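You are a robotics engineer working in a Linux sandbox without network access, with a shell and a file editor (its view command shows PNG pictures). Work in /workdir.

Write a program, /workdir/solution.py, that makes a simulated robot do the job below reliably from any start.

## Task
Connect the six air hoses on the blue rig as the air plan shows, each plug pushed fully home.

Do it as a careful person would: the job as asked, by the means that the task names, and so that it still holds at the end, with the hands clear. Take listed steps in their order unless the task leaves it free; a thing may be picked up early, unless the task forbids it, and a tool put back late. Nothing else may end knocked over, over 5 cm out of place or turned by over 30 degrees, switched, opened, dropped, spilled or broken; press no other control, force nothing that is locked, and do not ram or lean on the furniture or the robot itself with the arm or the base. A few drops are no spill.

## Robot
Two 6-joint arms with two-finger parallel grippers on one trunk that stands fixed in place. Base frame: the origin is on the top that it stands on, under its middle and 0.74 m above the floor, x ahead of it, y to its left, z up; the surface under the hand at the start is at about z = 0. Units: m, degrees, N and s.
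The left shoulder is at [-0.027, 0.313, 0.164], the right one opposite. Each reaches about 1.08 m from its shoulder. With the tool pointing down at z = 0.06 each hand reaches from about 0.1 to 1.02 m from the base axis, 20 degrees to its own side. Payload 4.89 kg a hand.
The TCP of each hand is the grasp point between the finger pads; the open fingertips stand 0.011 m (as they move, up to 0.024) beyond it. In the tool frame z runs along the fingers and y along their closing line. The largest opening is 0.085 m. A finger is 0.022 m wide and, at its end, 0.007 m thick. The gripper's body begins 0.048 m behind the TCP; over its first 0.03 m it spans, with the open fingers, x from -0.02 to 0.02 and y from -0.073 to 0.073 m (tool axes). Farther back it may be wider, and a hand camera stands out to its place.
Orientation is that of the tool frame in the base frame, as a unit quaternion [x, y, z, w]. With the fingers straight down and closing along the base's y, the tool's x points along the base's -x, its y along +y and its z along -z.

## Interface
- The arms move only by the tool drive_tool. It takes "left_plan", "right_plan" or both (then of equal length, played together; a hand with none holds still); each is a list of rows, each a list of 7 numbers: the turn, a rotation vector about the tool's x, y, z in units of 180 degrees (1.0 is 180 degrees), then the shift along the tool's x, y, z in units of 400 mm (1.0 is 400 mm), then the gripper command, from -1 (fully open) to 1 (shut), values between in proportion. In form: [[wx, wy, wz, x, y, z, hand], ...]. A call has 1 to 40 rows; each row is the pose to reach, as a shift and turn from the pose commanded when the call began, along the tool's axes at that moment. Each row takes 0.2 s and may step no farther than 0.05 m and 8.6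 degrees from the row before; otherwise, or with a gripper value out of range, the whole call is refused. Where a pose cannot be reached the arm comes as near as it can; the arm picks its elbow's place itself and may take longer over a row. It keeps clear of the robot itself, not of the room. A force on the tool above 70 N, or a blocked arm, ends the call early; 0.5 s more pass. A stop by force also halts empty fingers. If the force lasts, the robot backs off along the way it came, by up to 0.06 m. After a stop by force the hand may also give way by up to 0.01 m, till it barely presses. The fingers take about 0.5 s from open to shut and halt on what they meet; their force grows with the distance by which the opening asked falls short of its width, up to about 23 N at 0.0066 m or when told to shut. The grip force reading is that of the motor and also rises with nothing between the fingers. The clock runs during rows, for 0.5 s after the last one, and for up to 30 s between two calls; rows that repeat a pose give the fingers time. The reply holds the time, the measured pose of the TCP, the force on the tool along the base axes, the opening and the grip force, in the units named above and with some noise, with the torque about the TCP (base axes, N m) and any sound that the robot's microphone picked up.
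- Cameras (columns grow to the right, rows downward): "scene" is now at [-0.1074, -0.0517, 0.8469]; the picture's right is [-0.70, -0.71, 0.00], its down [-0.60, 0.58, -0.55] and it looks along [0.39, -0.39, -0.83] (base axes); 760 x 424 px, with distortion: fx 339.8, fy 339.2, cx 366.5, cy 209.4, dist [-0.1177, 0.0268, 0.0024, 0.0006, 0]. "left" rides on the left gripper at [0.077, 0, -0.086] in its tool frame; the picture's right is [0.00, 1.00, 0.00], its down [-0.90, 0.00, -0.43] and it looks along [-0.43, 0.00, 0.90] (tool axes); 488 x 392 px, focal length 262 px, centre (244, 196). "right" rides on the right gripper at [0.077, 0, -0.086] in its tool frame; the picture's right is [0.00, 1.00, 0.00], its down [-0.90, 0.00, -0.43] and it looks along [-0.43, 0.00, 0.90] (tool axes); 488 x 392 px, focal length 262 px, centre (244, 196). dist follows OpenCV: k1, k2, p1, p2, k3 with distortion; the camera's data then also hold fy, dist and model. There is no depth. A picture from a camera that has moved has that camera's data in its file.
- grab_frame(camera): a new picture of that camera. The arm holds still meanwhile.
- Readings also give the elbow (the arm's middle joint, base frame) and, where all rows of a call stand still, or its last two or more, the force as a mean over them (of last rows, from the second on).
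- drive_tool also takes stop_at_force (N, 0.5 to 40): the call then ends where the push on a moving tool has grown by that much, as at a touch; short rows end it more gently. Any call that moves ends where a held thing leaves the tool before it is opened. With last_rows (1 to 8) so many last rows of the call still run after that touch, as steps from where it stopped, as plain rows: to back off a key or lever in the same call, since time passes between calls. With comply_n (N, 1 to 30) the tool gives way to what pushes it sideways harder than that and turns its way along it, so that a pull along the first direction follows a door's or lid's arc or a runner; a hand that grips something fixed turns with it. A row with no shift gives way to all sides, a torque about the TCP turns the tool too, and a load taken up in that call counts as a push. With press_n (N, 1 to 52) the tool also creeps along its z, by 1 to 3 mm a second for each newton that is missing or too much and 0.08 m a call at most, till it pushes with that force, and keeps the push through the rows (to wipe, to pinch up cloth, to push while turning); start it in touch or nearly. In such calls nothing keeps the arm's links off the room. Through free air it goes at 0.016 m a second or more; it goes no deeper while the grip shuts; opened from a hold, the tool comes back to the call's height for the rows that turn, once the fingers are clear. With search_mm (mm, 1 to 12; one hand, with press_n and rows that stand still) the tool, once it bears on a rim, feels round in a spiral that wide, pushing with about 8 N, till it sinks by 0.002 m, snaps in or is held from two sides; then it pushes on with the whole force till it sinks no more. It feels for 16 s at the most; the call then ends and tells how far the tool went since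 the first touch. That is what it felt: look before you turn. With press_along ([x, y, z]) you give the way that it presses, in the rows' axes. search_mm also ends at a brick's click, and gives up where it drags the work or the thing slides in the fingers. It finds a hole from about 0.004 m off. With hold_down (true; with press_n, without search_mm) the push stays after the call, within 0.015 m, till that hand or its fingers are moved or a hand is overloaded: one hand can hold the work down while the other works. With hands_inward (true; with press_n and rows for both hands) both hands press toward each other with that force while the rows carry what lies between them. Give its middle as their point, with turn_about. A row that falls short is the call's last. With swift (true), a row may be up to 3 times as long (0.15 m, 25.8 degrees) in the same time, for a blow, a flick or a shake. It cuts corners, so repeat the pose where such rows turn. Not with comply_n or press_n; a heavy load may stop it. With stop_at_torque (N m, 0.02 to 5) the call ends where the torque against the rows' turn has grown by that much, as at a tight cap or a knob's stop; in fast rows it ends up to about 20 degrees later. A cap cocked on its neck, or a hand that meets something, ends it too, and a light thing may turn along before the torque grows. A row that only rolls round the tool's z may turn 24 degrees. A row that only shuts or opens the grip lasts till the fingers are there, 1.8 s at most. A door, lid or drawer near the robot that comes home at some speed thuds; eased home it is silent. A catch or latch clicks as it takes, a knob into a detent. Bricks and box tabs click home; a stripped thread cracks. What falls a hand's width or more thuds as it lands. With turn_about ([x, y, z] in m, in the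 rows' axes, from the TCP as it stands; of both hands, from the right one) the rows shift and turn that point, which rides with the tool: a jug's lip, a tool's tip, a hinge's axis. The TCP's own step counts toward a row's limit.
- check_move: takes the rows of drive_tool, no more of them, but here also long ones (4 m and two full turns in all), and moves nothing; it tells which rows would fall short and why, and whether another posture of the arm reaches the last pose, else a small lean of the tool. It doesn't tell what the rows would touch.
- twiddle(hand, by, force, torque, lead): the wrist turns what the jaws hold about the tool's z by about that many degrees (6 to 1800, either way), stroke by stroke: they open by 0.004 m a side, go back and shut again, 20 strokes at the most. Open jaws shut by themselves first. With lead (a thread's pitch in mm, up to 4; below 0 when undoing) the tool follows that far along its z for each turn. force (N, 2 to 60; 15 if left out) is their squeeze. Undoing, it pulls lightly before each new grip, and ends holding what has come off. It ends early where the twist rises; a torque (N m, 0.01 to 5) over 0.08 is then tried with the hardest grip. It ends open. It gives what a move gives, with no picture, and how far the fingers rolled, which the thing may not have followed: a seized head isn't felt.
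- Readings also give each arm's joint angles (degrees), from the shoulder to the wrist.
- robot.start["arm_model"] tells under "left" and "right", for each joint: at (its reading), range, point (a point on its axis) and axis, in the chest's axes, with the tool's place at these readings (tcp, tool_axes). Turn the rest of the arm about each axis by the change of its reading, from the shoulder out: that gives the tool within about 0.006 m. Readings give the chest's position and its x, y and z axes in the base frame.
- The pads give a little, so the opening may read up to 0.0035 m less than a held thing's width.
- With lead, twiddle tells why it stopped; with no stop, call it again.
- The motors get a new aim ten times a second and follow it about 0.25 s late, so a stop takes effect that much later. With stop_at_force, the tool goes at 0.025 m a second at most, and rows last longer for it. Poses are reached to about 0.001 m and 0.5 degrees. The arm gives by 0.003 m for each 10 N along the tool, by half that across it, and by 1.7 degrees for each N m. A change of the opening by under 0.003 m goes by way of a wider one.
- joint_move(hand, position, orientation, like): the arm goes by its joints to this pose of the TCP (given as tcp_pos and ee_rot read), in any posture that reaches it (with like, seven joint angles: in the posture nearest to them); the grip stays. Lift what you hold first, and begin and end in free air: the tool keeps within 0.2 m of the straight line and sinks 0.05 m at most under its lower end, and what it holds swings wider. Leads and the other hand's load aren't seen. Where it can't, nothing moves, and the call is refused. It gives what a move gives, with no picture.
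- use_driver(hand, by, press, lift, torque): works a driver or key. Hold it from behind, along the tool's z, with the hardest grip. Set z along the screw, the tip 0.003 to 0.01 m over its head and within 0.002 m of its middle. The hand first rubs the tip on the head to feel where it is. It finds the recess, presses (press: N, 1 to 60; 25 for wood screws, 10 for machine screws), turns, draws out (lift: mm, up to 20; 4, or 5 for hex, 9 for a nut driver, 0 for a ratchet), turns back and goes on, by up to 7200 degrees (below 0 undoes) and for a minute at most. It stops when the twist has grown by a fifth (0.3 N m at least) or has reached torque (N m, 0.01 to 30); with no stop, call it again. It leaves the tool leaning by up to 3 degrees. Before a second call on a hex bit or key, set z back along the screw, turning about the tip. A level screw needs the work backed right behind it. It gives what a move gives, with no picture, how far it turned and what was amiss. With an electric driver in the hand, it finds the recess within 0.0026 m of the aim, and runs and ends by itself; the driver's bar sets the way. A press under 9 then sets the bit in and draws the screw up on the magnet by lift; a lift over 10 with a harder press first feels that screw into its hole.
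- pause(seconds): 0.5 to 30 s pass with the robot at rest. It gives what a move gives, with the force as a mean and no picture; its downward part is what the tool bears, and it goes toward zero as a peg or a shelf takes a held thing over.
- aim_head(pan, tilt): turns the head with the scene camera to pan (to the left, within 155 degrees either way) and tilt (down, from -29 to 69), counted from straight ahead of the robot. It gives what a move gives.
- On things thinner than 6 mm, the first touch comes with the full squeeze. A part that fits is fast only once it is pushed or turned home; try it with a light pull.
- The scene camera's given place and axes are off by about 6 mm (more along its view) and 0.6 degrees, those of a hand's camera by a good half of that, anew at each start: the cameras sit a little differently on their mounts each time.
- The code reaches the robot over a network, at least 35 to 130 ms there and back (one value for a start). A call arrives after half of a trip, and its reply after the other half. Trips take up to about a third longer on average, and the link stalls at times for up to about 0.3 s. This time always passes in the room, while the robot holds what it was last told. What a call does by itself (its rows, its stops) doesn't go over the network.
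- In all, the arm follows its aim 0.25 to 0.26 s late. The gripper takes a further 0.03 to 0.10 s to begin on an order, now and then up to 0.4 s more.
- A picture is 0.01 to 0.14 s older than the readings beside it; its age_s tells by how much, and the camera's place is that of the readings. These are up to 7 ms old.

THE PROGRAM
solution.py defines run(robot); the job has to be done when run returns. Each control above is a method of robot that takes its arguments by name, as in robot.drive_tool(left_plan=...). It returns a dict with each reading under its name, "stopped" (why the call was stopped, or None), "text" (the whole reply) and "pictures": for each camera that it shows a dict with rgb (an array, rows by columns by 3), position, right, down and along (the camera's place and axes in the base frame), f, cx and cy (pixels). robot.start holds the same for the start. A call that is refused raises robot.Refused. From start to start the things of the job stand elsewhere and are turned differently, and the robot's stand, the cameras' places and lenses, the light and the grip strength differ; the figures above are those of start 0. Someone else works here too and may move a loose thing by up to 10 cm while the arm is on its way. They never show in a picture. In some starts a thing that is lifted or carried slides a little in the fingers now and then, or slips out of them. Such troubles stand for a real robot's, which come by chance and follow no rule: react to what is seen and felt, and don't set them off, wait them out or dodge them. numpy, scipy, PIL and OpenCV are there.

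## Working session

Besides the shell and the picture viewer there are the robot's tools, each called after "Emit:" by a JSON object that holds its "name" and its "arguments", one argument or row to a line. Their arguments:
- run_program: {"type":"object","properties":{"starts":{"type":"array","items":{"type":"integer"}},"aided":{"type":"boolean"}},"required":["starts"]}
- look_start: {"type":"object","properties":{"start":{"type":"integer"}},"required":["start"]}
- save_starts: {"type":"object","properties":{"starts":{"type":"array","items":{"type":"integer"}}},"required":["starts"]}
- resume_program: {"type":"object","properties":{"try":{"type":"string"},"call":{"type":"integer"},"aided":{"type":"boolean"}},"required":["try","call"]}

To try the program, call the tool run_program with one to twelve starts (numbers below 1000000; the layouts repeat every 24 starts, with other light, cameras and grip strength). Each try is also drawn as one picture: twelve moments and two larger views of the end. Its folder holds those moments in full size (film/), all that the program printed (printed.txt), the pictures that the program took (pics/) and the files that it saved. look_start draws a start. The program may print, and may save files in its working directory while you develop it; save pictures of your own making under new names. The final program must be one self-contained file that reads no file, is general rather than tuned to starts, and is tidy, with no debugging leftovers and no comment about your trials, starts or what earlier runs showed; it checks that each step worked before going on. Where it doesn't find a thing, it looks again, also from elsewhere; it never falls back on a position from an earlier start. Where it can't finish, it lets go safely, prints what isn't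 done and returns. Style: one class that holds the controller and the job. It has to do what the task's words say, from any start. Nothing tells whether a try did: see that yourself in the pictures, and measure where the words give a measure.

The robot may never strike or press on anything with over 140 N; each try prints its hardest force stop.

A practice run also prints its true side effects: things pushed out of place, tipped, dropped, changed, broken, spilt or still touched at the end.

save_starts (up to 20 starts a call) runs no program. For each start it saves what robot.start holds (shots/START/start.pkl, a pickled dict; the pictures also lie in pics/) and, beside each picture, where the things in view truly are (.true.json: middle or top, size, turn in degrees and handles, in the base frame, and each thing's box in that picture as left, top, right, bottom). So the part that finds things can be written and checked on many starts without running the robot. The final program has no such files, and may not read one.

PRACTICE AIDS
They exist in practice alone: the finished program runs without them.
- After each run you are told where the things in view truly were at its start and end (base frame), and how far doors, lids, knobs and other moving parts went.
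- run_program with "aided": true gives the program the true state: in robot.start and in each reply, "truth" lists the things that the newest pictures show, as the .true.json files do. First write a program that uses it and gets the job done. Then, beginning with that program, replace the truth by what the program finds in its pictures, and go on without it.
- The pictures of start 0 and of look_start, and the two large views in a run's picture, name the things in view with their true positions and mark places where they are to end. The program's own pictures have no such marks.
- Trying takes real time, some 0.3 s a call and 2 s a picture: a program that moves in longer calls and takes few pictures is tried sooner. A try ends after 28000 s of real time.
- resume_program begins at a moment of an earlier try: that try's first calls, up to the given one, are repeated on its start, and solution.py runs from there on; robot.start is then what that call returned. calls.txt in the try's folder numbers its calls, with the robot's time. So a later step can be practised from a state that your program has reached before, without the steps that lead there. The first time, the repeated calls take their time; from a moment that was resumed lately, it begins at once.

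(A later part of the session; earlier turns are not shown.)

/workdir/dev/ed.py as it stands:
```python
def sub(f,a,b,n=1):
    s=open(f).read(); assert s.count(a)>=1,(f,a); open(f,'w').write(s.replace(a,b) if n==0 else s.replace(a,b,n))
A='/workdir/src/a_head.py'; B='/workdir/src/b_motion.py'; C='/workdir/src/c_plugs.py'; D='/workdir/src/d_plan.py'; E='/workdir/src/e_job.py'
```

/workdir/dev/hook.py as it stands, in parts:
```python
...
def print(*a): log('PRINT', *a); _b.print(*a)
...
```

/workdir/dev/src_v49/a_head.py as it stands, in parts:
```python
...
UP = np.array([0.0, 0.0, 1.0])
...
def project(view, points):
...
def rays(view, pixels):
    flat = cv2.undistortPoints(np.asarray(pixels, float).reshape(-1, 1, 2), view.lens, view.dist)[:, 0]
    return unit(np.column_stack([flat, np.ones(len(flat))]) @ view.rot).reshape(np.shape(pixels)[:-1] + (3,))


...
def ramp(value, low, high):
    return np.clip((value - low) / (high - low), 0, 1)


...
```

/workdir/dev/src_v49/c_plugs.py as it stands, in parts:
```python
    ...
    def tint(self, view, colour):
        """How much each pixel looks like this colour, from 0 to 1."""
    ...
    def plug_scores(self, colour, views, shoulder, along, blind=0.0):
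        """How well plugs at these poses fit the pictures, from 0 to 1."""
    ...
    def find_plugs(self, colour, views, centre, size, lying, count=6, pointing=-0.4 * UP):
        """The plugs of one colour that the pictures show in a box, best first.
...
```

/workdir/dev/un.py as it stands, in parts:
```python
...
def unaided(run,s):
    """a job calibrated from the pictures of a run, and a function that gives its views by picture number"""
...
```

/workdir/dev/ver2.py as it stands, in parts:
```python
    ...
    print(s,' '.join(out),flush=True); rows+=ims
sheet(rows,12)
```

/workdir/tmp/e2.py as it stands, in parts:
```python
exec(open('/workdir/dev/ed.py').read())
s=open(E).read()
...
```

```bash
cd /workdir && sed 's/^sheet(rows,12)//' dev/ver2.py > tmp/v3.py && (python3 tmp/v3.py 49 60 61 62 63 64 65 66 67 68 69 70 71 > tmp/h49.txt 2>&1 &) ; (python3 tmp/v3.py 46 48 49 51 52 53 54 56 57 58 59 > tmp/h46.txt 2>&1 &) ; cat dev/seq.py; sed -n 1,47p src/c_plugs.py; sed -n 137,180p src/c_plugs.py; sed -n 205,345p src/d_plan.py
```

```text
import glob,cv2,numpy as np,sys
run,s=map(int,sys.argv[1:3]); a,b=map(int,sys.argv[3:5]); z=float(sys.argv[5]) if sys.argv[5:] else 0.33
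num=lambda f:int(f.split('/')[-1].split('_')[0])
fs=[f for f in sorted(glob.glob(f'runs/{run:03d}_start{s}/pics/*.png'),key=num) if num(f)>0 and 'scene' not in f]
calls=[l.split() for l in open(f'runs/{run:03d}_start{s}/calls.txt') if 'grab_frame' in l and l[0].isdigit()]
ims=[]
for f,c in zip(fs,calls):
    if a<=int(c[0])<=b:
        im=cv2.resize(cv2.imread(f),None,fx=z,fy=z,interpolation=cv2.INTER_AREA); cv2.putText(im,'%s%s'%(c[0],f.split('_')[-1][0]),(2,13),0,0.5,(0,255,255),2); ims.append(im)
cols=int(1950//ims[0].shape[1])
while len(ims)%cols: ims.append(ims[0]*0)
cv2.imwrite('tmp/m.png',np.vstack([np.hstack(ims[i:i+cols]) for i in range(0,len(ims),cols)]))
print(len(fs),len(calls))

    # ------------------------------------------------------------------ finding plugs

    def tint(self, view, colour):
        """How much each pixel looks like this colour, from 0 to 1."""
        if colour not in view.maps:
            rgb = cv2.GaussianBlur(view.rgb.astype(np.float32), (0, 0), 0.6) / self.white[view.camera]
            hue, saturation, value = cv2.split(cv2.cvtColor(rgb, cv2.COLOR_RGB2HSV))
            sheen = 1.5 / (value + 1) + 0.25 * ramp(np.abs(hue - TINTS["blue"][0]), 40, 20)
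            if colour == "black":
                level = cv2.blur(cv2.morphologyEx(cv2.medianBlur(value, 5), cv2.MORPH_CLOSE, np.ones((35, 35))), (25, 25))
                level = np.maximum(level, 0.6 * np.median(value[view.clear > 0.5]))
                like = ramp(value / level, 0.8, 0.5) * ramp(saturation - sheen, 0.13, 0.06)
            elif colour == "blackest":
                darkest = cv2.erode(cv2.medianBlur(value, 5), cv2.getStructuringElement(cv2.MORPH_ELLIPSE, (17, 17)))
                like = self.tint(view, "black") * ramp(value / (darkest + 3), 1.9, 1.3)
            elif colour == "steel":
                like = ramp(saturation - sheen, 0.13, 0.07)
            else:
                off = np.radians(hue - TINTS[colour][0])
                like = ramp(saturation * np.cos(off) / TINTS[colour][1], 0.3, 0.8)
                like *= ramp(saturation * np.abs(np.sin(off)), *((0.06, 0.025) if colour == "blue" else (0.16, 0.08)))
            view.maps[colour] = like.astype(np.float32)
        return view.maps[colour]

    def sleeve_votes(self, colour, views, points, blind):
        """How well a sleeve-sized blob with brass nearby shows at each point.

        A picture that doesn't see a point counts against it with the share given as blind.
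        """
        votes, weights = 0, 0.05
        for view in views:
            pixels = project(view, points)
            seen = visible(view, points, colour)
            if seen.max() < 0.5:
                continue
            scale = view.lens[0, 0] / np.median((points[seen > 0.5] - view.pos) @ view.rot[2])
            mask = view.clear if colour == "black" else 1
            core, wide = (cv2.GaussianBlur(self.tint(view, name) * mask, (0, 0), scale * size)
                          for name, size in ((colour, 0.0035), (BESIDE[colour], 0.011)))
            reach = 2 * int(scale * 0.02) + 1
            brass = cv2.dilate(cv2.GaussianBlur(self.tint(view, "brass"), (0, 0), scale * 0.002), np.ones((reach, reach)))
            weight = min(scale / 600, 1.5) ** 2
            votes = votes + weight * seen * sample((core - 0.7 * wide) * ramp(brass, -0.2, 0.5), pixels)
            weights = weights + weight * np.maximum(seen, blind)
        return votes / weights + np.zeros(len(points))

    def find_plugs(self, colour, views, centre, size, lying, count=6, pointing=-0.4 * UP):
        """The plugs of one colour that the pictures show in a box, best first.

        Those that don't lie flat may point any way but against the given one; the longer that is, the nearer to it.
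        """
        step = max(0.003, np.sqrt(size[0] * size[1]) / 110, np.cbrt(np.prod(size)) / 37)
        axes = [c + np.arange(-s, s + 1e-6, step) for c, s in zip(centre, size)]
        points = np.stack(np.meshgrid(*axes), -1).reshape(-1, 3)
        held = [(*self.held_pose(hold, self.joints(hand))[0], 0.024) for hand, hold in self.held.items()
                if hold.ready and not self.home(colour)]
        seated = np.vstack([self.seated_plugs(views[-1].camera)] + held)

        def room(places):
            return np.min([self.off_rig(places), places[..., 2], off_spheres(places, seated)], 0)

        points, blind = points[room(points) > 0.003], 0.0 if lying else 0.5
        votes = self.sleeve_votes(colour, views, points, blind)
        if lying:
            ways = heading(np.arange(0, 360, 10))
        else:
            height = np.linspace(-0.998, 0.998, 440)[:, None]
            ways = heading(137.508 * np.arange(440)) * np.sqrt(1 - height ** 2) + UP * height
            ways = ways[ways @ unit(pointing) > 1.5 * np.linalg.norm(pointing) - 1.2]
        shifts = np.array([0.006, 0.009, 0.012, 0.015, 0.018])[:, None, None]
        guesses = []
        for _ in range(3 * count):
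            if votes.max() < 0.12:
                break
            middle = points[votes.argmax()]
            votes[np.linalg.norm(points - middle, axis=1) < 0.011] = 0
            shoulders, alongs = np.broadcast_arrays(middle + shifts * ways, ways)
            scores = self.plug_scores(colour, views, shoulders, alongs, blind)
            k = np.unravel_index(scores.argmax(), scores.shape)
            guesses.append((scores[k], shoulders[k], alongs[k]))

        plugs = []
        for score, shoulder, along in sorted(guesses, key=lambda guess: -guess[0])[:count]:
            if score > 0.15:
                shoulder, along = self.fit_plug(colour, views, shoulder, along, self.lying_prior(lying))
                score = float(self.plug_scores(colour, views, shoulder, along, blind))
                plugs.append(plug_at(colour, *laid_flat(shoulder, along, 0.0025), score))
        plugs = sorted((plug for plug in plugs if plug.score > 0.3 and room(plug.middle) > 0.002), key=lambda plug: -plug.score)
        return [plug for k, plug in enumerate(plugs) if all(np.linalg.norm(plug.middle - other.middle) > 0.011 for other in plugs[:k])]

    def connected(self, colour):
        return not self.free_ports(colour)

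    def home(self, colour):
        """The plugs of a hose that are home, each as its shoulder and axes."""
        return [(self.port(name), plug_frame(0)) for name in PLAN[colour] if name in self.seated]

    @staticmethod
    def held_pose(hold, q):
        """The shoulder and axes of a held plug at these joint angles."""
        p, rot = forward(hold.hand, q)
        axes = rot @ hold.axes.T
        return p - axes @ hold.at, axes

    def offered(self, hold, q):
        """The plug that a hand offers to the other: the one it holds if the first is home, else the one that hangs."""
        (shoulder, axes), plug = self.held_pose(hold, q), hold.plug
        if self.home(plug.colour):
            beyond = HOSE_LENGTH - plug.tail
            along = unit(axes[:, 2] - 8 * beyond * UP)
            return plug_at(plug.colour, shoulder + beyond * unit(along + axes[:, 2]), along, doubt=0.025 + 0.4 * beyond,
                           inward=axes @ hold.inward)
        shoulder, along = hanging_from(hold, shoulder, axes)
        return plug_at(plug.colour, shoulder, along, doubt=0.08, inward=side_toward(along, UP, 0.3))

    def hose_to(self, plug, q=None):
        """The curve of a hose from its plug that is home, or else is held at these joint angles, to this one."""
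        ends = self.home(plug.colour) or [self.held_pose(hold, self.joints(hand) if q is None else q)
                                          for hand, hold in self.held.items()]
        return hose_curve(ends[0][0], ends[0][1][:, 2], plug.shoulder, plug.along)

    def strain(self, moves):
        """For holds with rows of joint angles along the first axis: the length of hose needed, and the twist gained."""
        ends = self.home(moves[0][0].plug.colour) + [self.held_pose(hold, q) for hold, q in moves]
        if len(ends) < 2:
            return np.zeros(moves[0][1].shape[:-1]), np.zeros(moves[0][1].shape[1:-1])
        length, angle = hose_strain(*ends)
        return length + HOSE_LENGTH - min(hold.plug.tail for hold, _ in moves), wrap(np.diff(angle, axis=0)).sum(0)

    def move_costs(self, moves, twist, weight):
        """For holds with their joint angles and goals: the cost of going there straight, and the hose's twist then."""
        t = np.linspace(0, 1, 17).reshape((-1,) + (1,) * moves[0][2].ndim)
        length, gained = self.strain([(hold, q + t * (goals - q)) for hold, q, goals in moves])
        travel = sum(np.abs((goals - q) * JOINT_WEIGHT).max(-1) ** 2 for _, q, goals in moves)
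        return 0.04 * travel + weight * (twist + gained) ** 2 + ramp(length.max(0), 0.28, 0.4), twist + gained

    def fittings(self, starts, twist, count):
        """From holds with their joint angles, the fitter's first: so many goals over a port, with that port; best first."""
        if not len(self.fit_goals(*[hold for hold, _ in starts])[0]):
            return []
        costs, ports, *goals = self.best_fit_goals(*[hold for hold, _ in starts])
        costs = costs + self.move_costs([(*start, goal) for start, goal in zip(starts, goals)], twist, 0.15 * len(starts))[0]
        best = np.argsort(costs)[:count]
        if len(starts) == 2:
            own, other = [q + np.linspace(0.1, 0.9, 6)[:, None, None] * (goal[best] - q) for (_, q), goal in zip(starts, goals)]
            costs[best] += ramp(arms_apart(starts[0][0].hand, own, GRASP_GAP, other, GRASP_GAP), 0, -0.06).sum(0) / 3
        return [(costs[k], {hold.hand: goal[k] for (hold, _), goal in zip(starts, goals)}, str(ports[k]))
                for k in best[np.argsort(costs[best])]]

    def poises(self, hold, shoulders, frames, other=None):
        """Of these poses for a held plug, the possible ones: their joint angles and costs."""
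        points, rots = shoulders + frames @ hold.at, frames @ hold.axes
        way = points[:, None] - np.array([[0], [LEAD_IN]]) * rots[:, None, :, 2]
        costs = self.pose_costs(hold.hand, way, rots[:, None], self.arches(hold.plug.colour, 0.02), other)
        q, costs = inverse(hold.hand, points, rots)[np.isfinite(costs)], costs[np.isfinite(costs)]
        solid, soft = self.load_margins(hold, q, False)
        return q[solid > 0.02], (costs + 1.5 * ramp(soft, 0.05, 0))[solid > 0.02]

    @remembered
    def waiting_places(self, hold, port):
        """Where a hand can hold its plug while the other plug of the hose goes down into a port."""
        bearing, out, height, swing, pitch, roll = self.rng.uniform((0, 0.06, 0.13, -70, 0, 0), (360, 0.24, 0.3, 70, 100, 360),
                                                                    (9000, 6)).T
        shoulders = self.port(port) * LEVEL + out[:, None] * heading(bearing) + height[:, None] * UP
        frames = plug_frame(bearing + swing, pitch, roll)
        needed = [hose_strain((self.port(port) + rise * UP, plug_frame(0)), (shoulders, frames))[0] for rise in (0, DESCENT[0])]
        keep = np.max(needed, 0) < hold.plug.tail - 0.045
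        q, costs = self.poises(hold, shoulders[keep], frames[keep])
        best = np.argsort(costs + self.rng.uniform(0, 0.5, len(q)))[:160]
        return q[best], costs[best]

    def showing_places(self, hold):
        """Where a hand can hold its plug so that the other one hangs in the open, best low over the bare table."""
        samples = self.rng.uniform((0.22, -0.35, 0.17, 0, 85, 0), (self.rig[0] + 0.2, 0.35, 0.4, 360, 150, 360), (6000, 6))
        tips, frames = samples[:, :3] - STEM[1] * UP, plug_frame(*samples[:, 3:].T)
        keep = np.min([self.off_rig(tips), self.off_card(tips), off_spheres(tips, self.hose_points(hold.plug.colour)),
                       off_spheres(tips, MAST) - 0.08], 0) > 0.12
        q, costs = self.poises(hold, (samples[:, :3] - hanging_from(hold, 0, frames)[0])[keep], frames[keep])
        shoulders, frames = self.held_pose(hold, q)
        below = shoulders * LEVEL
        bare = np.min([self.off_rig(below), self.off_card(below), off_spheres(below, self.feet()), below[:, 1] - self.rig[1] + 0.45], 0)
        return q, costs + 0.6 * ramp(bare, 0.15, 0) + shoulders[:, 2] - 0.4 + 0.4 * (1 + frames[:, 2] @ hold.inward) ** 2

    def resting_places(self, hold):
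        """Goals for a hand from which it can lower what it holds onto the bare table, best first."""
        seats = self.home(hold.plug.colour)
        if seats:
            bearing, out, height, swing, pitch, roll = self.rng.uniform((0, 0.1, 0.06, -50, 50, 0), (360, 0.25, 0.15, 50, 100, 360),
                                                                        (6000, 6)).T
            shoulders = seats[0][0] * LEVEL + out[:, None] * heading(bearing) + height[:, None] * UP
            frames = plug_frame(bearing + swing, pitch, roll)
            keep = np.minimum(self.off_rig(shoulders * LEVEL), self.off_card(shoulders * LEVEL)) > 0.04
            q, costs = self.poises(hold, shoulders[keep], frames[keep])
            costs = costs + 5 * self.held_pose(hold, q)[0][:, 2]
        else:
            q, costs = self.showing_places(hold)
        costs = costs + self.move_costs([(hold, self.joints(hold.hand), q)], self.twist, 0.05)[0]
        return [(costs[k], {hold.hand: q[k]}) for k in np.argsort(costs)[:8]]

    def meetings(self, hold):
        """Goals for a hand at which the other one can take the plug that it offers, best first."""
        hand, taker, seats = hold.hand, OTHER[hold.hand], [name for name in PLAN[hold.plug.colour] if name in self.seated]
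        q, costs = self.waiting_places(hold, *seats) if seats else self.showing_places(hold)
        travel, twists = self.move_costs([(hold, self.joints(hand), q)], self.twist, 0.03)
        costs, found = costs + travel, []
        for k in np.argsort(costs + self.rng.uniform(0, 0.6, len(q)))[:40]:
            plug = self.offered(hold, q[k])
            options = self.catches(taker, plug, self.hose_to(plug, q[k]), q[k], twists[k])
            if options:
                apart = arms_apart(taker, np.linspace(self.joints(taker), options[0].q, 12), GRASP_GAP, q[k], GRASP_GAP)
                total = np.mean([option.cost for option in options[:3]]) + 1 / len(options) + ramp(apart, 0, -0.08).sum() / 5
                found.append((costs[k] + total, {hand: q[k]}))
            if len(found) == 16:
                break
        return sorted(found, key=lambda entry: entry[0])

    def partings(self, hold):
        """Goals for both hands at which this plug is held where it would hang from the other anyway, best first."""
        keeper, found = self.held[OTHER[hold.hand]], []
        q, costs = self.showing_places(keeper)
        costs = costs + 0.04 * np.abs((q - self.joints(keeper.hand)) * JOINT_WEIGHT).max(-1) ** 2
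        for k in np.argsort(costs)[:16]:
            shoulder = hanging_from(keeper, *self.held_pose(keeper, q[k]))[0] + (0.015 + 0.7 * (keeper.plug.tail - hold.plug.tail)) * UP
            own, total = self.poises(hold, shoulder, plug_frame(*self.rng.uniform(0, (360, 45, 360), (150, 3)).T), q[k])
            if len(own):
                moves = [(hold, self.joints(hold.hand), own), (keeper, self.joints(keeper.hand), q[k, None])]
                total += costs[k] + self.move_costs(moves, self.twist, 0.05)[0]
                found.append((total.min(), {hold.hand: own[total.argmin()], keeper.hand: q[k]}))
        return sorted(found, key=lambda entry: entry[0])

    # ------------------------------------------------------------------ carrying
```

```bash
cd /workdir && ls runs/049_start63/pics | grep png | sort -n | awk -F_ '$1>=400' | sed 's/.png//' | tr '\n' ' '; sleep 45; cat tmp/h49.txt tmp/h46.txt
```

```text
404_right 406_right 408_right 410_right 413_left 415_left 417_left 425_right 427_right 431_right 434_right 457_left 459_left 461_left 484_left 486_left 488_left 490_left 493_left 495_left 497_left 504_right 506_right 511_right 513_right 515_right 517_right 519_right 523_right 525_right 532_right 534_right 537_right 539_right 543_right 546_right 550_right 552_right 555_right 557_right 567_left 569_left 571_left 573_left 575_left 577_left 579_left 589_right 591_right 593_right 602_right 604_right 606_right 615_left 617_left 621_left 623_left 626_left 647_right 649_right 652_right 674_right 676_right 678_right 680_right 682_right 684_right 686_right 688_right 690_right 692_right 695_right 697_right 699_right 701_right 703_right 705_right 707_right 709_right 711_right 714_left 716_left 718_left 726_right 728_right 733_right 735_right 737_right 739_right 742_right 745_right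 747_right 751_right 754_right 756_right 758_right 760_right 762_right 766_right 770_right 773_right 775_right 777_right 779_right 788_left 790_left 792_left 794_left 798_right 800_right 802_right 810_left 812_left 815_left 846_right 848_right 850_right 852_right 855_left 857_left 859_left 867_right 869_right 873_right 875_right 877_right 879_right 884_right 886_right 889_right 891_right 893_right 895_right 899_right 901_right 903_right 905_right 907_right 909_right 917_left 919_left 921_left 923_left 925_left 927_left 929_left 939_right 942_right 946_right 949_right 951_right 953_right 957_right 960_right 965_right 967_right 969_right 971_right 981_left 983_left 985_left 987_left 990_right 992_right 994_right 1001_left 1003_left 1005_left 1018_right 1020_right 1024_right 1026_right 1028_right 1030_right 1032_right 1035_right 1037_right 1043_right 1045_right 1047_right 1049_right 1051_right 1053_right 1058_right 1061_right 1064_right 1067_right 1069_right 1071_right 1073_right 1076_right 1078_right 1088_left 1090_left 1092_left 1094_left 1096_left 1098_left 1100_left 1107_right 1109_right 1111_right 1113_right 1153_left 1155_left 1158_left 1183_left 1185_left 1188_left 1190_left 60 ora:2.0(0.7) ora:3.2(0.6) yel:3.4(0.6) yel:4.8(0.5) red:1.0(0.6) red:2.8(0.3) gre:2.1(0.4) gre:0.3(0.4) bla:-4.5(0.4) bla:-2.3(0.5) blu:-1.2(0.5) blu:0.3(0.5)
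61 ora:-2.0(0.0) ora:2.5(0.5) yel:-2.0(0.0) yel:1.4(0.3) red:2.9(0.6) red:1.6(0.2) gre:-2.0(0.0) gre:-2.0(0.0) bla:-2.0(0.0) bla:-17.5(0.0) blu:-2.0(0.0) blu:2.8(0.0)
62 ora:0.9(0.3) ora:3.2(0.4) yel:0.9(0.4) yel:2.3(0.8) red:0.1(0.5) red:1.6(0.4) gre:0.6(0.3) gre:2.2(0.6) bla:-2.2(0.5) bla:-2.3(0.5) blu:-1.5(0.7) blu:-0.0(0.5)
63 ora:0.7(0.7) ora:1.3(0.7) yel:1.4(0.7) yel:3.3(0.4) red:0.3(0.3) red:2.6(0.4) gre:1.2(0.7) gre:1.6(0.7) bla:-0.6(0.7) bla:-1.1(0.8) blu:0.9(0.6) blu:0.2(0.4)
64 ora:1.7(0.7) ora:2.7(0.5) yel:3.9(0.6) yel:4.4(0.6) red:1.7(0.3) red:2.3(0.3) gre:1.9(0.2) gre:2.2(0.4) bla:-3.4(0.4) bla:-1.4(0.5) blu:-1.0(0.5) blu:-0.4(0.7)
65 ora:1.9(0.4) ora:1.1(0.2) yel:0.6(0.4) yel:1.4(0.6) red:-0.8(0.3) red:0.9(0.8) gre:-1.3(0.5) gre:0.5(0.5) bla:-1.6(0.7) bla:-2.1(0.6) blu:-0.9(0.8) blu:-0.7(0.7)
66 ora:2.2(0.7) ora:2.2(0.5) yel:2.4(0.8) yel:1.3(0.4) red:0.3(0.5) red:1.4(0.4) gre:0.5(0.5) gre:-0.9(0.7) bla:-0.8(0.7) bla:-2.7(0.2) blu:-1.3(0.8) blu:-1.0(0.6)
67 ora:2.3(0.6) ora:2.0(0.4) yel:2.3(0.8) yel:2.2(0.5) red:1.5(0.4) red:0.7(0.4) gre:1.8(0.6) gre:0.9(0.4) bla:-2.0(0.7) bla:-1.6(0.8) blu:-0.5(0.8) blu:-0.3(0.4)
68 ora:2.8(0.4) ora:2.6(0.5) yel:4.6(0.4) yel:2.6(0.5) red:1.3(0.6) red:2.3(0.5) gre:2.1(0.4) gre:2.8(0.4) bla:-3.0(0.6) bla:-3.0(0.5) blu:0.1(0.5) blu:1.5(0.5)
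69 ora:1.2(0.5) ora:1.6(0.7) yel:1.7(0.5) yel:0.9(0.6) red:-0.5(0.5) red:3.7(0.6) gre:1.2(0.5) gre:0.9(0.9) bla:-1.2(0.5) bla:-0.8(0.8) blu:-1.0(0.9) blu:-0.2(0.6)
70 ora:1.0(0.6) ora:0.8(0.4) yel:2.2(0.7) yel:2.1(0.8) red:1.1(0.4) red:1.5(0.7) gre:1.0(0.5) gre:-0.4(0.6) bla:-1.3(0.7) bla:-2.3(0.4) blu:-0.6(0.8) blu:-0.9(0.5)
71 ora:3.5(0.5) ora:1.8(0.7) yel:1.6(0.8) yel:2.0(0.8) red:0.2(0.5) red:1.5(0.4) gre:1.2(0.6) gre:1.4(0.6) bla:-3.0(0.6) bla:-2.4(0.8) blu:-1.0(0.6) blu:-0.6(0.6)
48 ora:3.1(0.4) ora:2.7(0.5) yel:-0.1(0.5) yel:1.6(0.8) red:1.7(0.5) red:3.3(0.3) gre:0.0(0.3) gre:3.6(0.3) bla:-3.6(0.7) bla:-3.4(0.7) blu:-0.2(0.5) blu:0.2(0.5)
49 ora:2.4(0.5) ora:1.8(0.6) yel:4.0(0.4) yel:2.1(0.7) red:1.0(0.3) red:1.6(0.6) gre:1.7(0.2) gre:2.1(0.6) bla:-1.9(0.4) bla:-0.9(0.7) blu:-1.0(0.9) blu:-0.9(0.7)
51 ora:1.7(0.7) ora:3.7(0.4) yel:2.5(0.8) yel:1.8(0.7) red:1.0(0.6) red:1.5(0.5) gre:1.7(0.5) gre:3.1(0.2) bla:-1.1(0.4) bla:-3.3(0.4) blu:-0.8(0.7) blu:-0.5(0.4)
52 ora:3.3(0.4) ora:2.4(0.3) yel:4.9(0.5) yel:0.9(0.4) red:1.2(0.5) red:1.8(0.2) gre:1.8(0.4) gre:2.9(0.2) bla:-4.5(0.6) bla:-7.7(0.3) blu:-1.7(0.4) blu:-1.5(0.1)
53 ora:1.0(0.4) ora:1.3(0.8) yel:1.3(0.2) yel:-0.3(0.6) red:0.8(0.2) red:2.1(0.7) gre:2.5(0.2) gre:1.4(0.7) bla:-2.4(0.4) bla:-0.1(0.7) blu:-0.6(0.8) blu:-0.4(0.8)
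54 ora:2.3(0.4) ora:3.0(0.5) yel:2.2(0.5) yel:1.8(0.4) red:0.7(0.2) red:2.4(0.7) gre:2.3(0.3) gre:1.6(0.6) bla:-2.8(0.4) bla:-1.1(0.8) blu:-0.9(0.7) blu:0.2(0.6)
56 ora:2.2(0.4) ora:2.1(0.5) yel:2.8(0.4) yel:4.5(0.5) red:1.2(0.3) red:2.3(0.3) gre:-2.8(0.2) gre:2.5(0.4) bla:-4.4(0.6) bla:-4.6(0.4) blu:-1.4(0.5) blu:0.9(0.3)
57 ora:2.7(0.3) ora:2.2(0.5) yel:4.1(0.7) yel:8.2(0.3) red:1.2(0.4) red:1.4(0.3) gre:1.2(0.3) gre:-1.1(0.4) bla:-3.8(0.5) bla:-5.1(0.3) blu:-0.4(0.5) blu:0.5(0.3)
58 ora:2.0(0.6) ora:2.6(0.6) yel:1.9(0.7) yel:1.5(0.7) red:1.3(0.6) red:1.8(0.7) gre:2.2(0.3) gre:2.0(0.5) bla:-1.4(0.6) bla:-0.4(0.8) blu:-0.7(0.5) blu:0.4(0.4)
59 ora:4.0(0.4) ora:2.2(0.6) yel:2.5(0.7) yel:1.6(0.5) red:1.5(0.5) red:1.7(0.6) gre:0.5(0.4) gre:1.3(0.5) bla:-3.3(0.5) bla:-2.1(0.8) blu:-0.7(0.5) blu:0.4(0.4)
```

```bash
cd /workdir && grep -H "^CHECK.*{'" runs/0[34]*_start*/log.txt | cut -c1-160 | head; python3 - <<'EOF'
import cv2,numpy as np,glob
ns=[504,506,511,513,515,517,519,523,525,532,534,537,726,728,733,735,737,739,742,745]
ims=[]
for n in ns:
    f=glob.glob(f'runs/049_start63/pics/{n}_*.png')[0]; im=cv2.resize(cv2.imread(f),None,fx=0.8,fy=0.8,interpolation=cv2.INTER_AREA); cv2.putText(im,str(n),(2,16),0,0.6,(0,255,255),2); ims.append(im)
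cv2.imwrite('tmp/m.png',np.vstack([np.hstack(ims[i:i+5]) for i in range(0,20,5)]))
EOF
```

```text
runs/045_start27/log.txt:CHECK [] views [553, 555, 557, 559] {'LIFT DOWN': np.float64(1.0)}
runs/045_start44/log.txt:CHECK [] views [181, 183, 185, 187] {'4': np.float64(1.0)}
runs/045_start44/log.txt:CHECK [] views [250, 252, 254, 256] {'4': np.float64(1.0)}
runs/045_start44/log.txt:CHECK [] views [355, 357, 359, 361] {'4': np.float64(1.0)}
runs/045_start44/log.txt:CHECK [] views [447, 449, 451, 453] {'4': np.float64(1.0)}
runs/045_start44/log.txt:CHECK [] views [530, 532, 534, 536] {'4': np.float64(1.0)}
runs/045_start47/log.txt:CHECK [] views [609, 611, 613, 615] {'LIFT DOWN': np.float64(1.0)}
```

View /workdir/tmp/m.png

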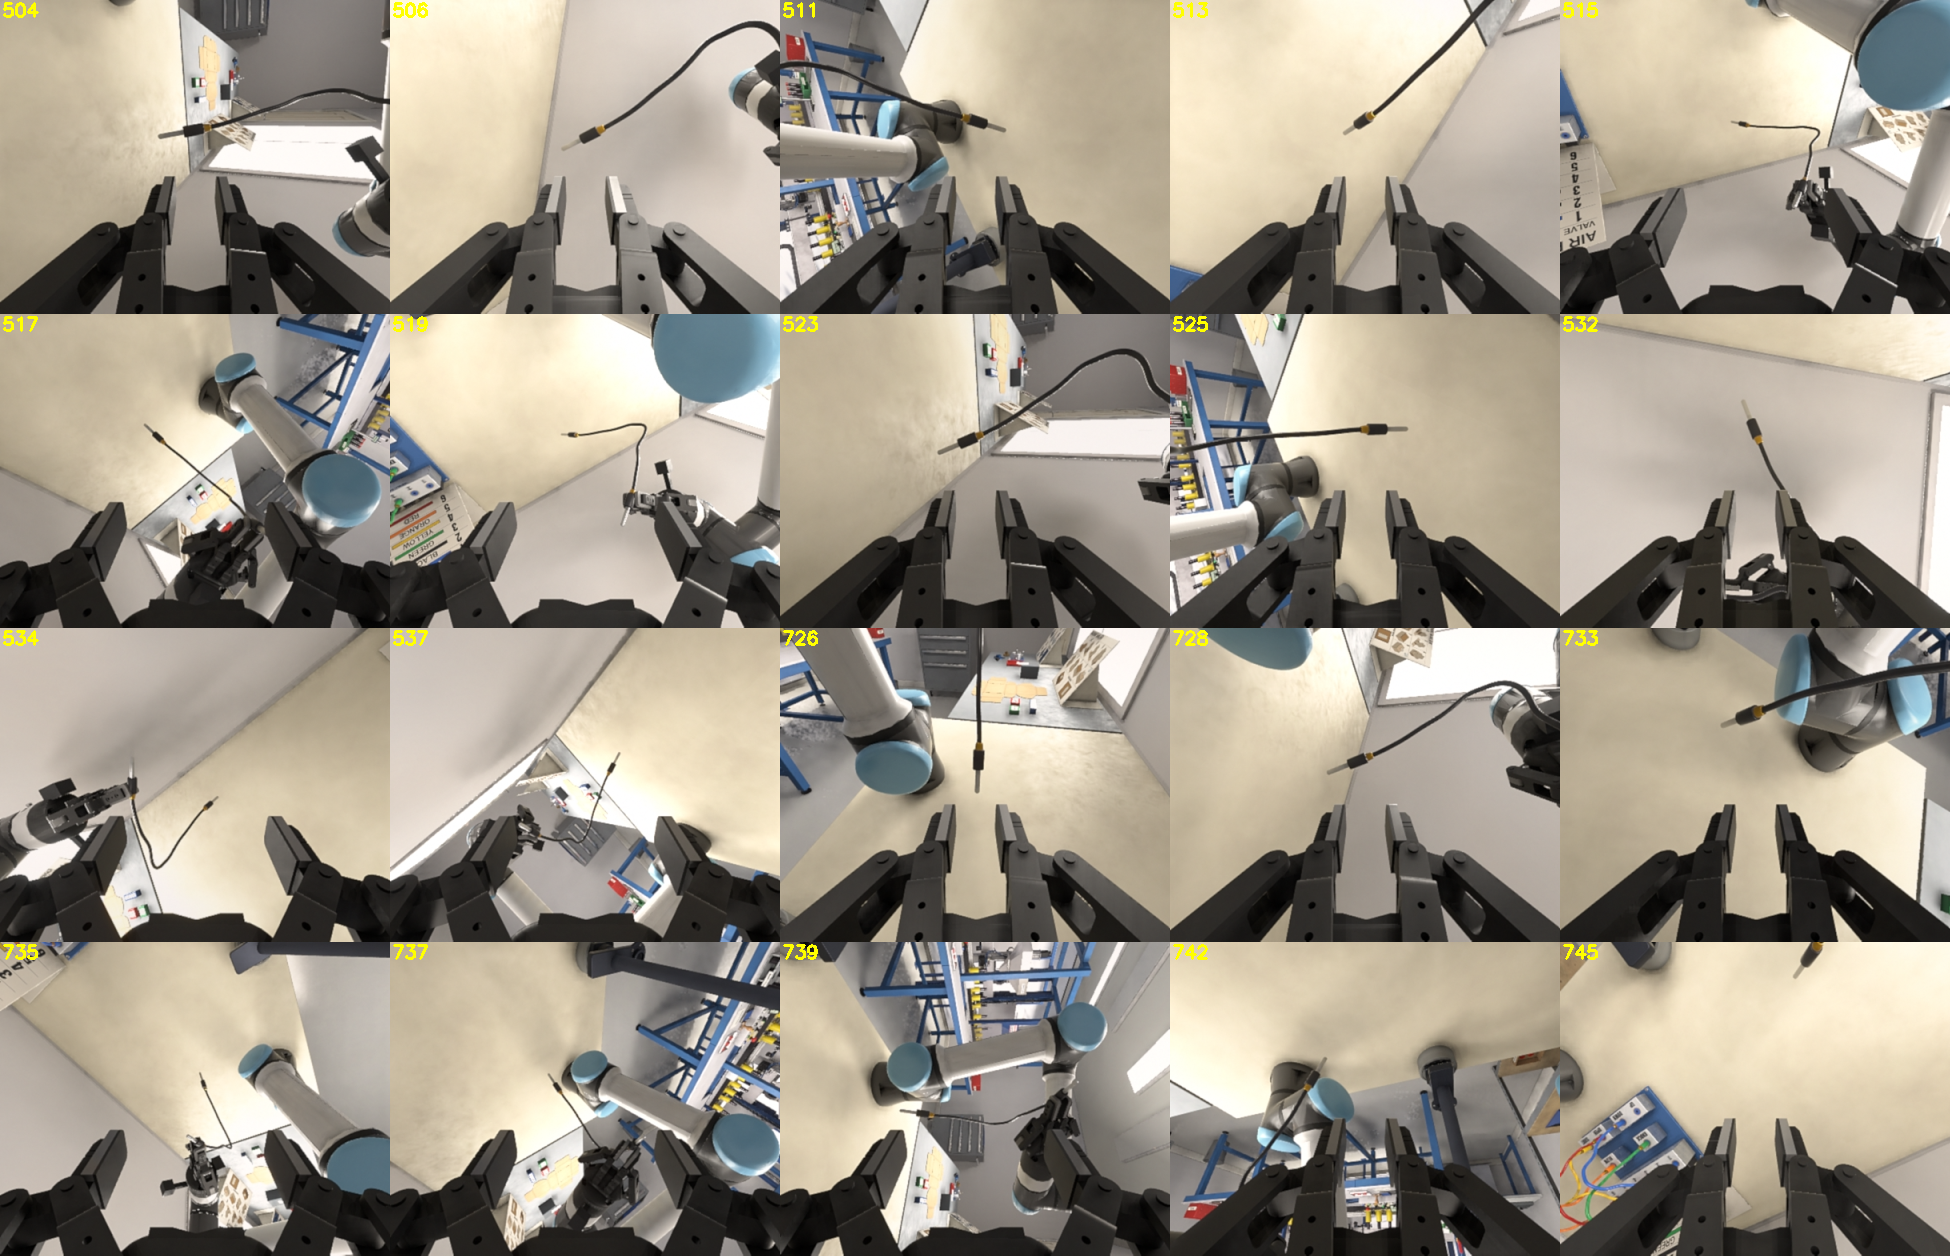

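```bash
cd /workdir && cat > tmp/blk.py <<'EOF'
exec(open('/workdir/dev/un.py').read())
j,F,V=unaided(49,63); print(j.white)
def tri(vs,px):
    A=0;b=0
    for v,p in zip(vs,px):
        d=rays(v,np.array(p,float)); M=np.eye(3)-np.outer(d,d); A=A+M; b=b+M@v.pos
    return np.linalg.solve(A,b)
ims=[]
for ns,px in (((504,506,511,513),[(194/.8,131/.8),(200/.8,135/.8)]),((726,728,733),[(198/.8,132/.8),(187/.8,136/.8)]),((523,525),[(188/.8,127/.8),(207/.8,115/.8)])):
    vs=[V(n) for n in ns]; c=tri(vs[:2],px); print(ns,c)
    for k in range(2,len(vs)+1):
        ps=j.find_plugs('black',vs[:k],c,np.full(3,0.04),False,4,-0.6*UP)
        print(k,[(p.shoulder,p.along.round(2),round(p.score,2),[round(float(j.plug_scores('black',[v],p.shoulder,p.along)),2) for v in vs[:k]]) for p in ps])
    for v in vs:
        u=project(v,c).astype(int); cr=lambda m: cv2.resize(np.pad(m,((40,40),(40,40))+((0,0),)*(m.ndim-2))[u[1]:u[1]+80,u[0]:u[0]+80],None,fx=2.4,fy=2.4,interpolation=cv2.INTER_NEAREST)
        ims.append(np.vstack([cr(v.rgb[...,::-1])]+[np.dstack([cr((j.tint(v,n)*255).astype(np.uint8))]*3) for n in ('black','blackest','brass','steel')]))
        print(v.n,v.rgb[u[1]-1:u[1]+2,u[0]-1:u[0]+2].reshape(-1,3).mean(0))
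cv2.imwrite('tmp/m.png',np.hstack(ims))
EOF
python3 tmp/blk.py; grep -n "^def visible" -A12 src/a_head.py
```

```text
{'left': array([1.    , 1.    , 0.9825], dtype=float32), 'right': array([1.0368, 1.    , 0.9626], dtype=float32), 'scene': array([1., 1., 1.], dtype=float32)}
(504, 506, 511, 513) [0.3751 0.1604 0.2769]
2 [(array([0.3756, 0.1552, 0.2652]), array([ 0.12, -0.42, -0.9 ]), 0.49, [0.58, 0.38]), (array([0.3829, 0.1935, 0.2594]), array([ 0.25,  0.25, -0.93]), 0.44, [0.86, 0.0]), (array([0.3711, 0.1399, 0.2804]), array([ 0.25,  0.42, -0.87]), 0.41, [0.83, 0.0]), (array([0.4128, 0.1647, 0.253 ]), array([-0.01, -0.51, -0.86]), 0.41, [0.05, 0.76])]
3 [(array([0.375 , 0.1549, 0.2654]), array([ 0.1 , -0.42, -0.9 ]), 0.41, [0.57, 0.41, 0.22])]
4 [(array([0.3768, 0.1568, 0.2654]), array([ 0.19, -0.35, -0.92]), 0.37, [0.69, 0.51, 0.18, 0.07])]
504 [38.5556 35.3333 33.4444]
506 [55.3333 50.6667 47.1111]
511 [38.3333 34.8889 32.5556]
513 [53.1111 48.6667 45.5556]
(726, 728, 733) [0.2668 0.1926 0.238 ]
2 [(array([0.2981, 0.2151, 0.2144]), array([ 0.23, -0.33, -0.92]), 0.47, [0.0, 0.94]), (array([0.2644, 0.1891, 0.2281]), array([-0.03, -0.53, -0.85]), 0.41, [0.2, 0.61])]
3 [(array([0.3056, 0.2221, 0.2095]), array([ 0.14, -0.32, -0.94]), 0.3, [0.0, 0.93, 0.0])]
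726 [37.5556 32.8889 30.6667]
728 [38.7778 36.3333 35.    ]
733 [43.4444 41.5556 36.3333]
(523, 525) [0.5403 0.2179 0.1879]
2 []
523 [41.3333 36.7778 33.5556]
525 [39.     35.8889 33.2222]
272:def visible(view, points, colour="black"):
273-    """From 0 to 1, whether a picture shows these points. Black things don't show in front of the robot either."""
274-    pixels, distance = project(view, points), np.linalg.norm(points - view.pos, axis=-1)
275-    free = sample(view.clear, pixels) if colour == "black" else ramp(sample(view.to_robot, pixels) - distance, 0, 0.01)
276-    return free * ramp(distance - sample(view.range, pixels), 0.015, 0.005)
277-
278-
279-def ramp(value, low, high):
280-    return np.clip((value - low) / (high - low), 0, 1)
281-
282-
283-def plug_frame(azimuth, pitch=0.0, roll=0.0):
284-    """Axes of a plug, with z toward its tip, from angles in degrees; it points down at pitch 0."""
```

View /workdir/tmp/m.png

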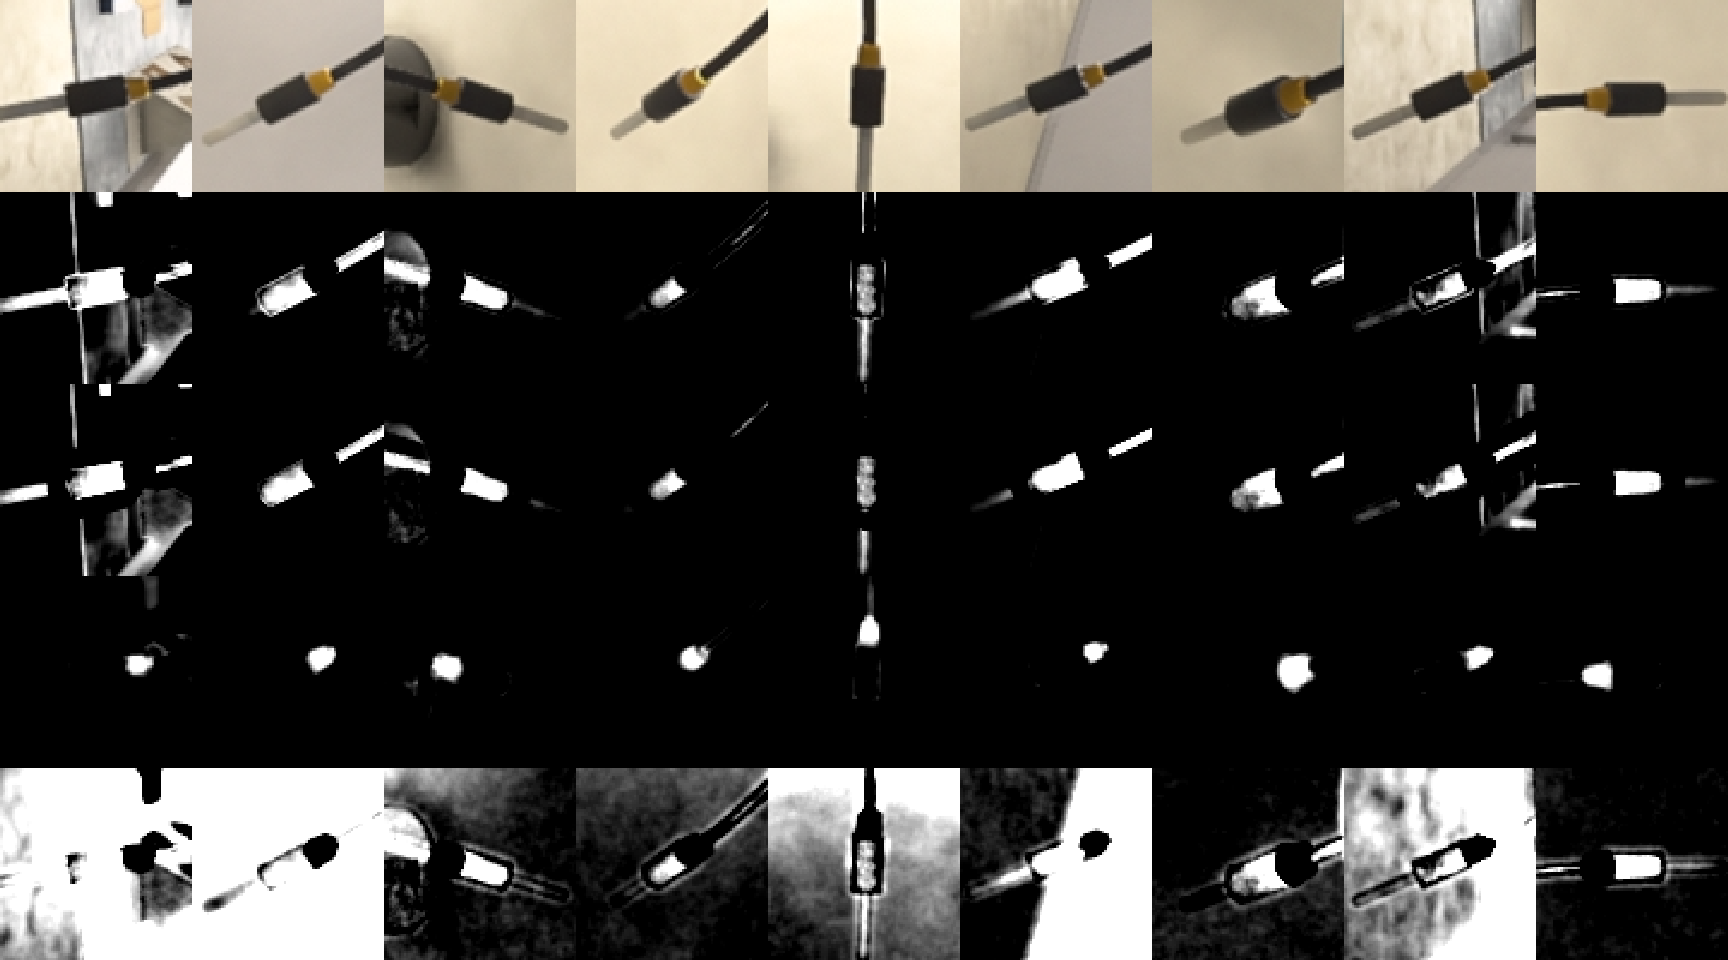

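```bash
cd /workdir && python3 - <<'EOF'
exec(open('/workdir/dev/ed.py').read())
sub(C,'''                like = ramp(value / level, 0.8, 0.5) * ramp(saturation - sheen, 0.13, 0.06)
''','''                cast = 0.12 * ramp(value / level, 0.55, 0.35)
                like = ramp(value / level, 0.8, 0.5) * ramp(saturation - sheen - cast, 0.13, 0.06)
''')
EOF
python3 tmp/blk.py | grep -v "^[0-9][0-9][0-9] "
```

```text
{'left': array([1.    , 1.    , 0.9825], dtype=float32), 'right': array([1.0368, 1.    , 0.9626], dtype=float32), 'scene': array([1., 1., 1.], dtype=float32)}
(504, 506, 511, 513) [0.3751 0.1604 0.2769]
2 [(array([0.3754, 0.155 , 0.2653]), array([ 0.11, -0.43, -0.89]), 0.8, [0.73, 0.85]), (array([0.3832, 0.1939, 0.2526]), array([ 0.05, -0.62, -0.78]), 0.47, [0.93, 0.0]), (array([0.3959, 0.1604, 0.2579]), array([-0.47, -0.6 , -0.65]), 0.46, [0.02, 0.9]), (array([0.4117, 0.1651, 0.2521]), array([-0.06, -0.5 , -0.87]), 0.46, [0.03, 0.88])]
3 [(array([0.3749, 0.1546, 0.2655]), array([ 0.11, -0.44, -0.89]), 0.74, [0.73, 0.85, 0.6])]
4 [(array([0.3752, 0.1551, 0.2657]), array([ 0.12, -0.41, -0.9 ]), 0.68, [0.74, 0.84, 0.54, 0.55])]
(726, 728, 733) [0.2668 0.1926 0.238 ]
2 [(array([0.2671, 0.1915, 0.2261]), array([ 0.06, -0.44, -0.9 ]), 0.71, [0.55, 0.85]), (array([0.2913, 0.2103, 0.2157]), array([ 0.11, -0.4 , -0.91]), 0.49, [0.0, 0.98]), (array([0.2997, 0.2159, 0.2103]), array([-0.14, -0.59, -0.79]), 0.48, [0.0, 0.98])]
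3 [(array([0.2667, 0.1918, 0.2259]), array([ 0.03, -0.44, -0.9 ]), 0.64, [0.54, 0.86, 0.5])]
(523, 525) [0.5403 0.2179 0.1879]
2 [(array([0.5434, 0.2158, 0.1759]), array([ 0.34, -0.26, -0.9 ]), 0.68, [0.66, 0.69]), (array([0.5237, 0.2335, 0.1463]), array([ 0.39, -0.31, -0.87]), 0.4, [0.0, 0.8]), (array([0.5509, 0.2516, 0.1614]), array([ 0.33, -0.46, -0.82]), 0.38, [0.75, 0.0])]
```

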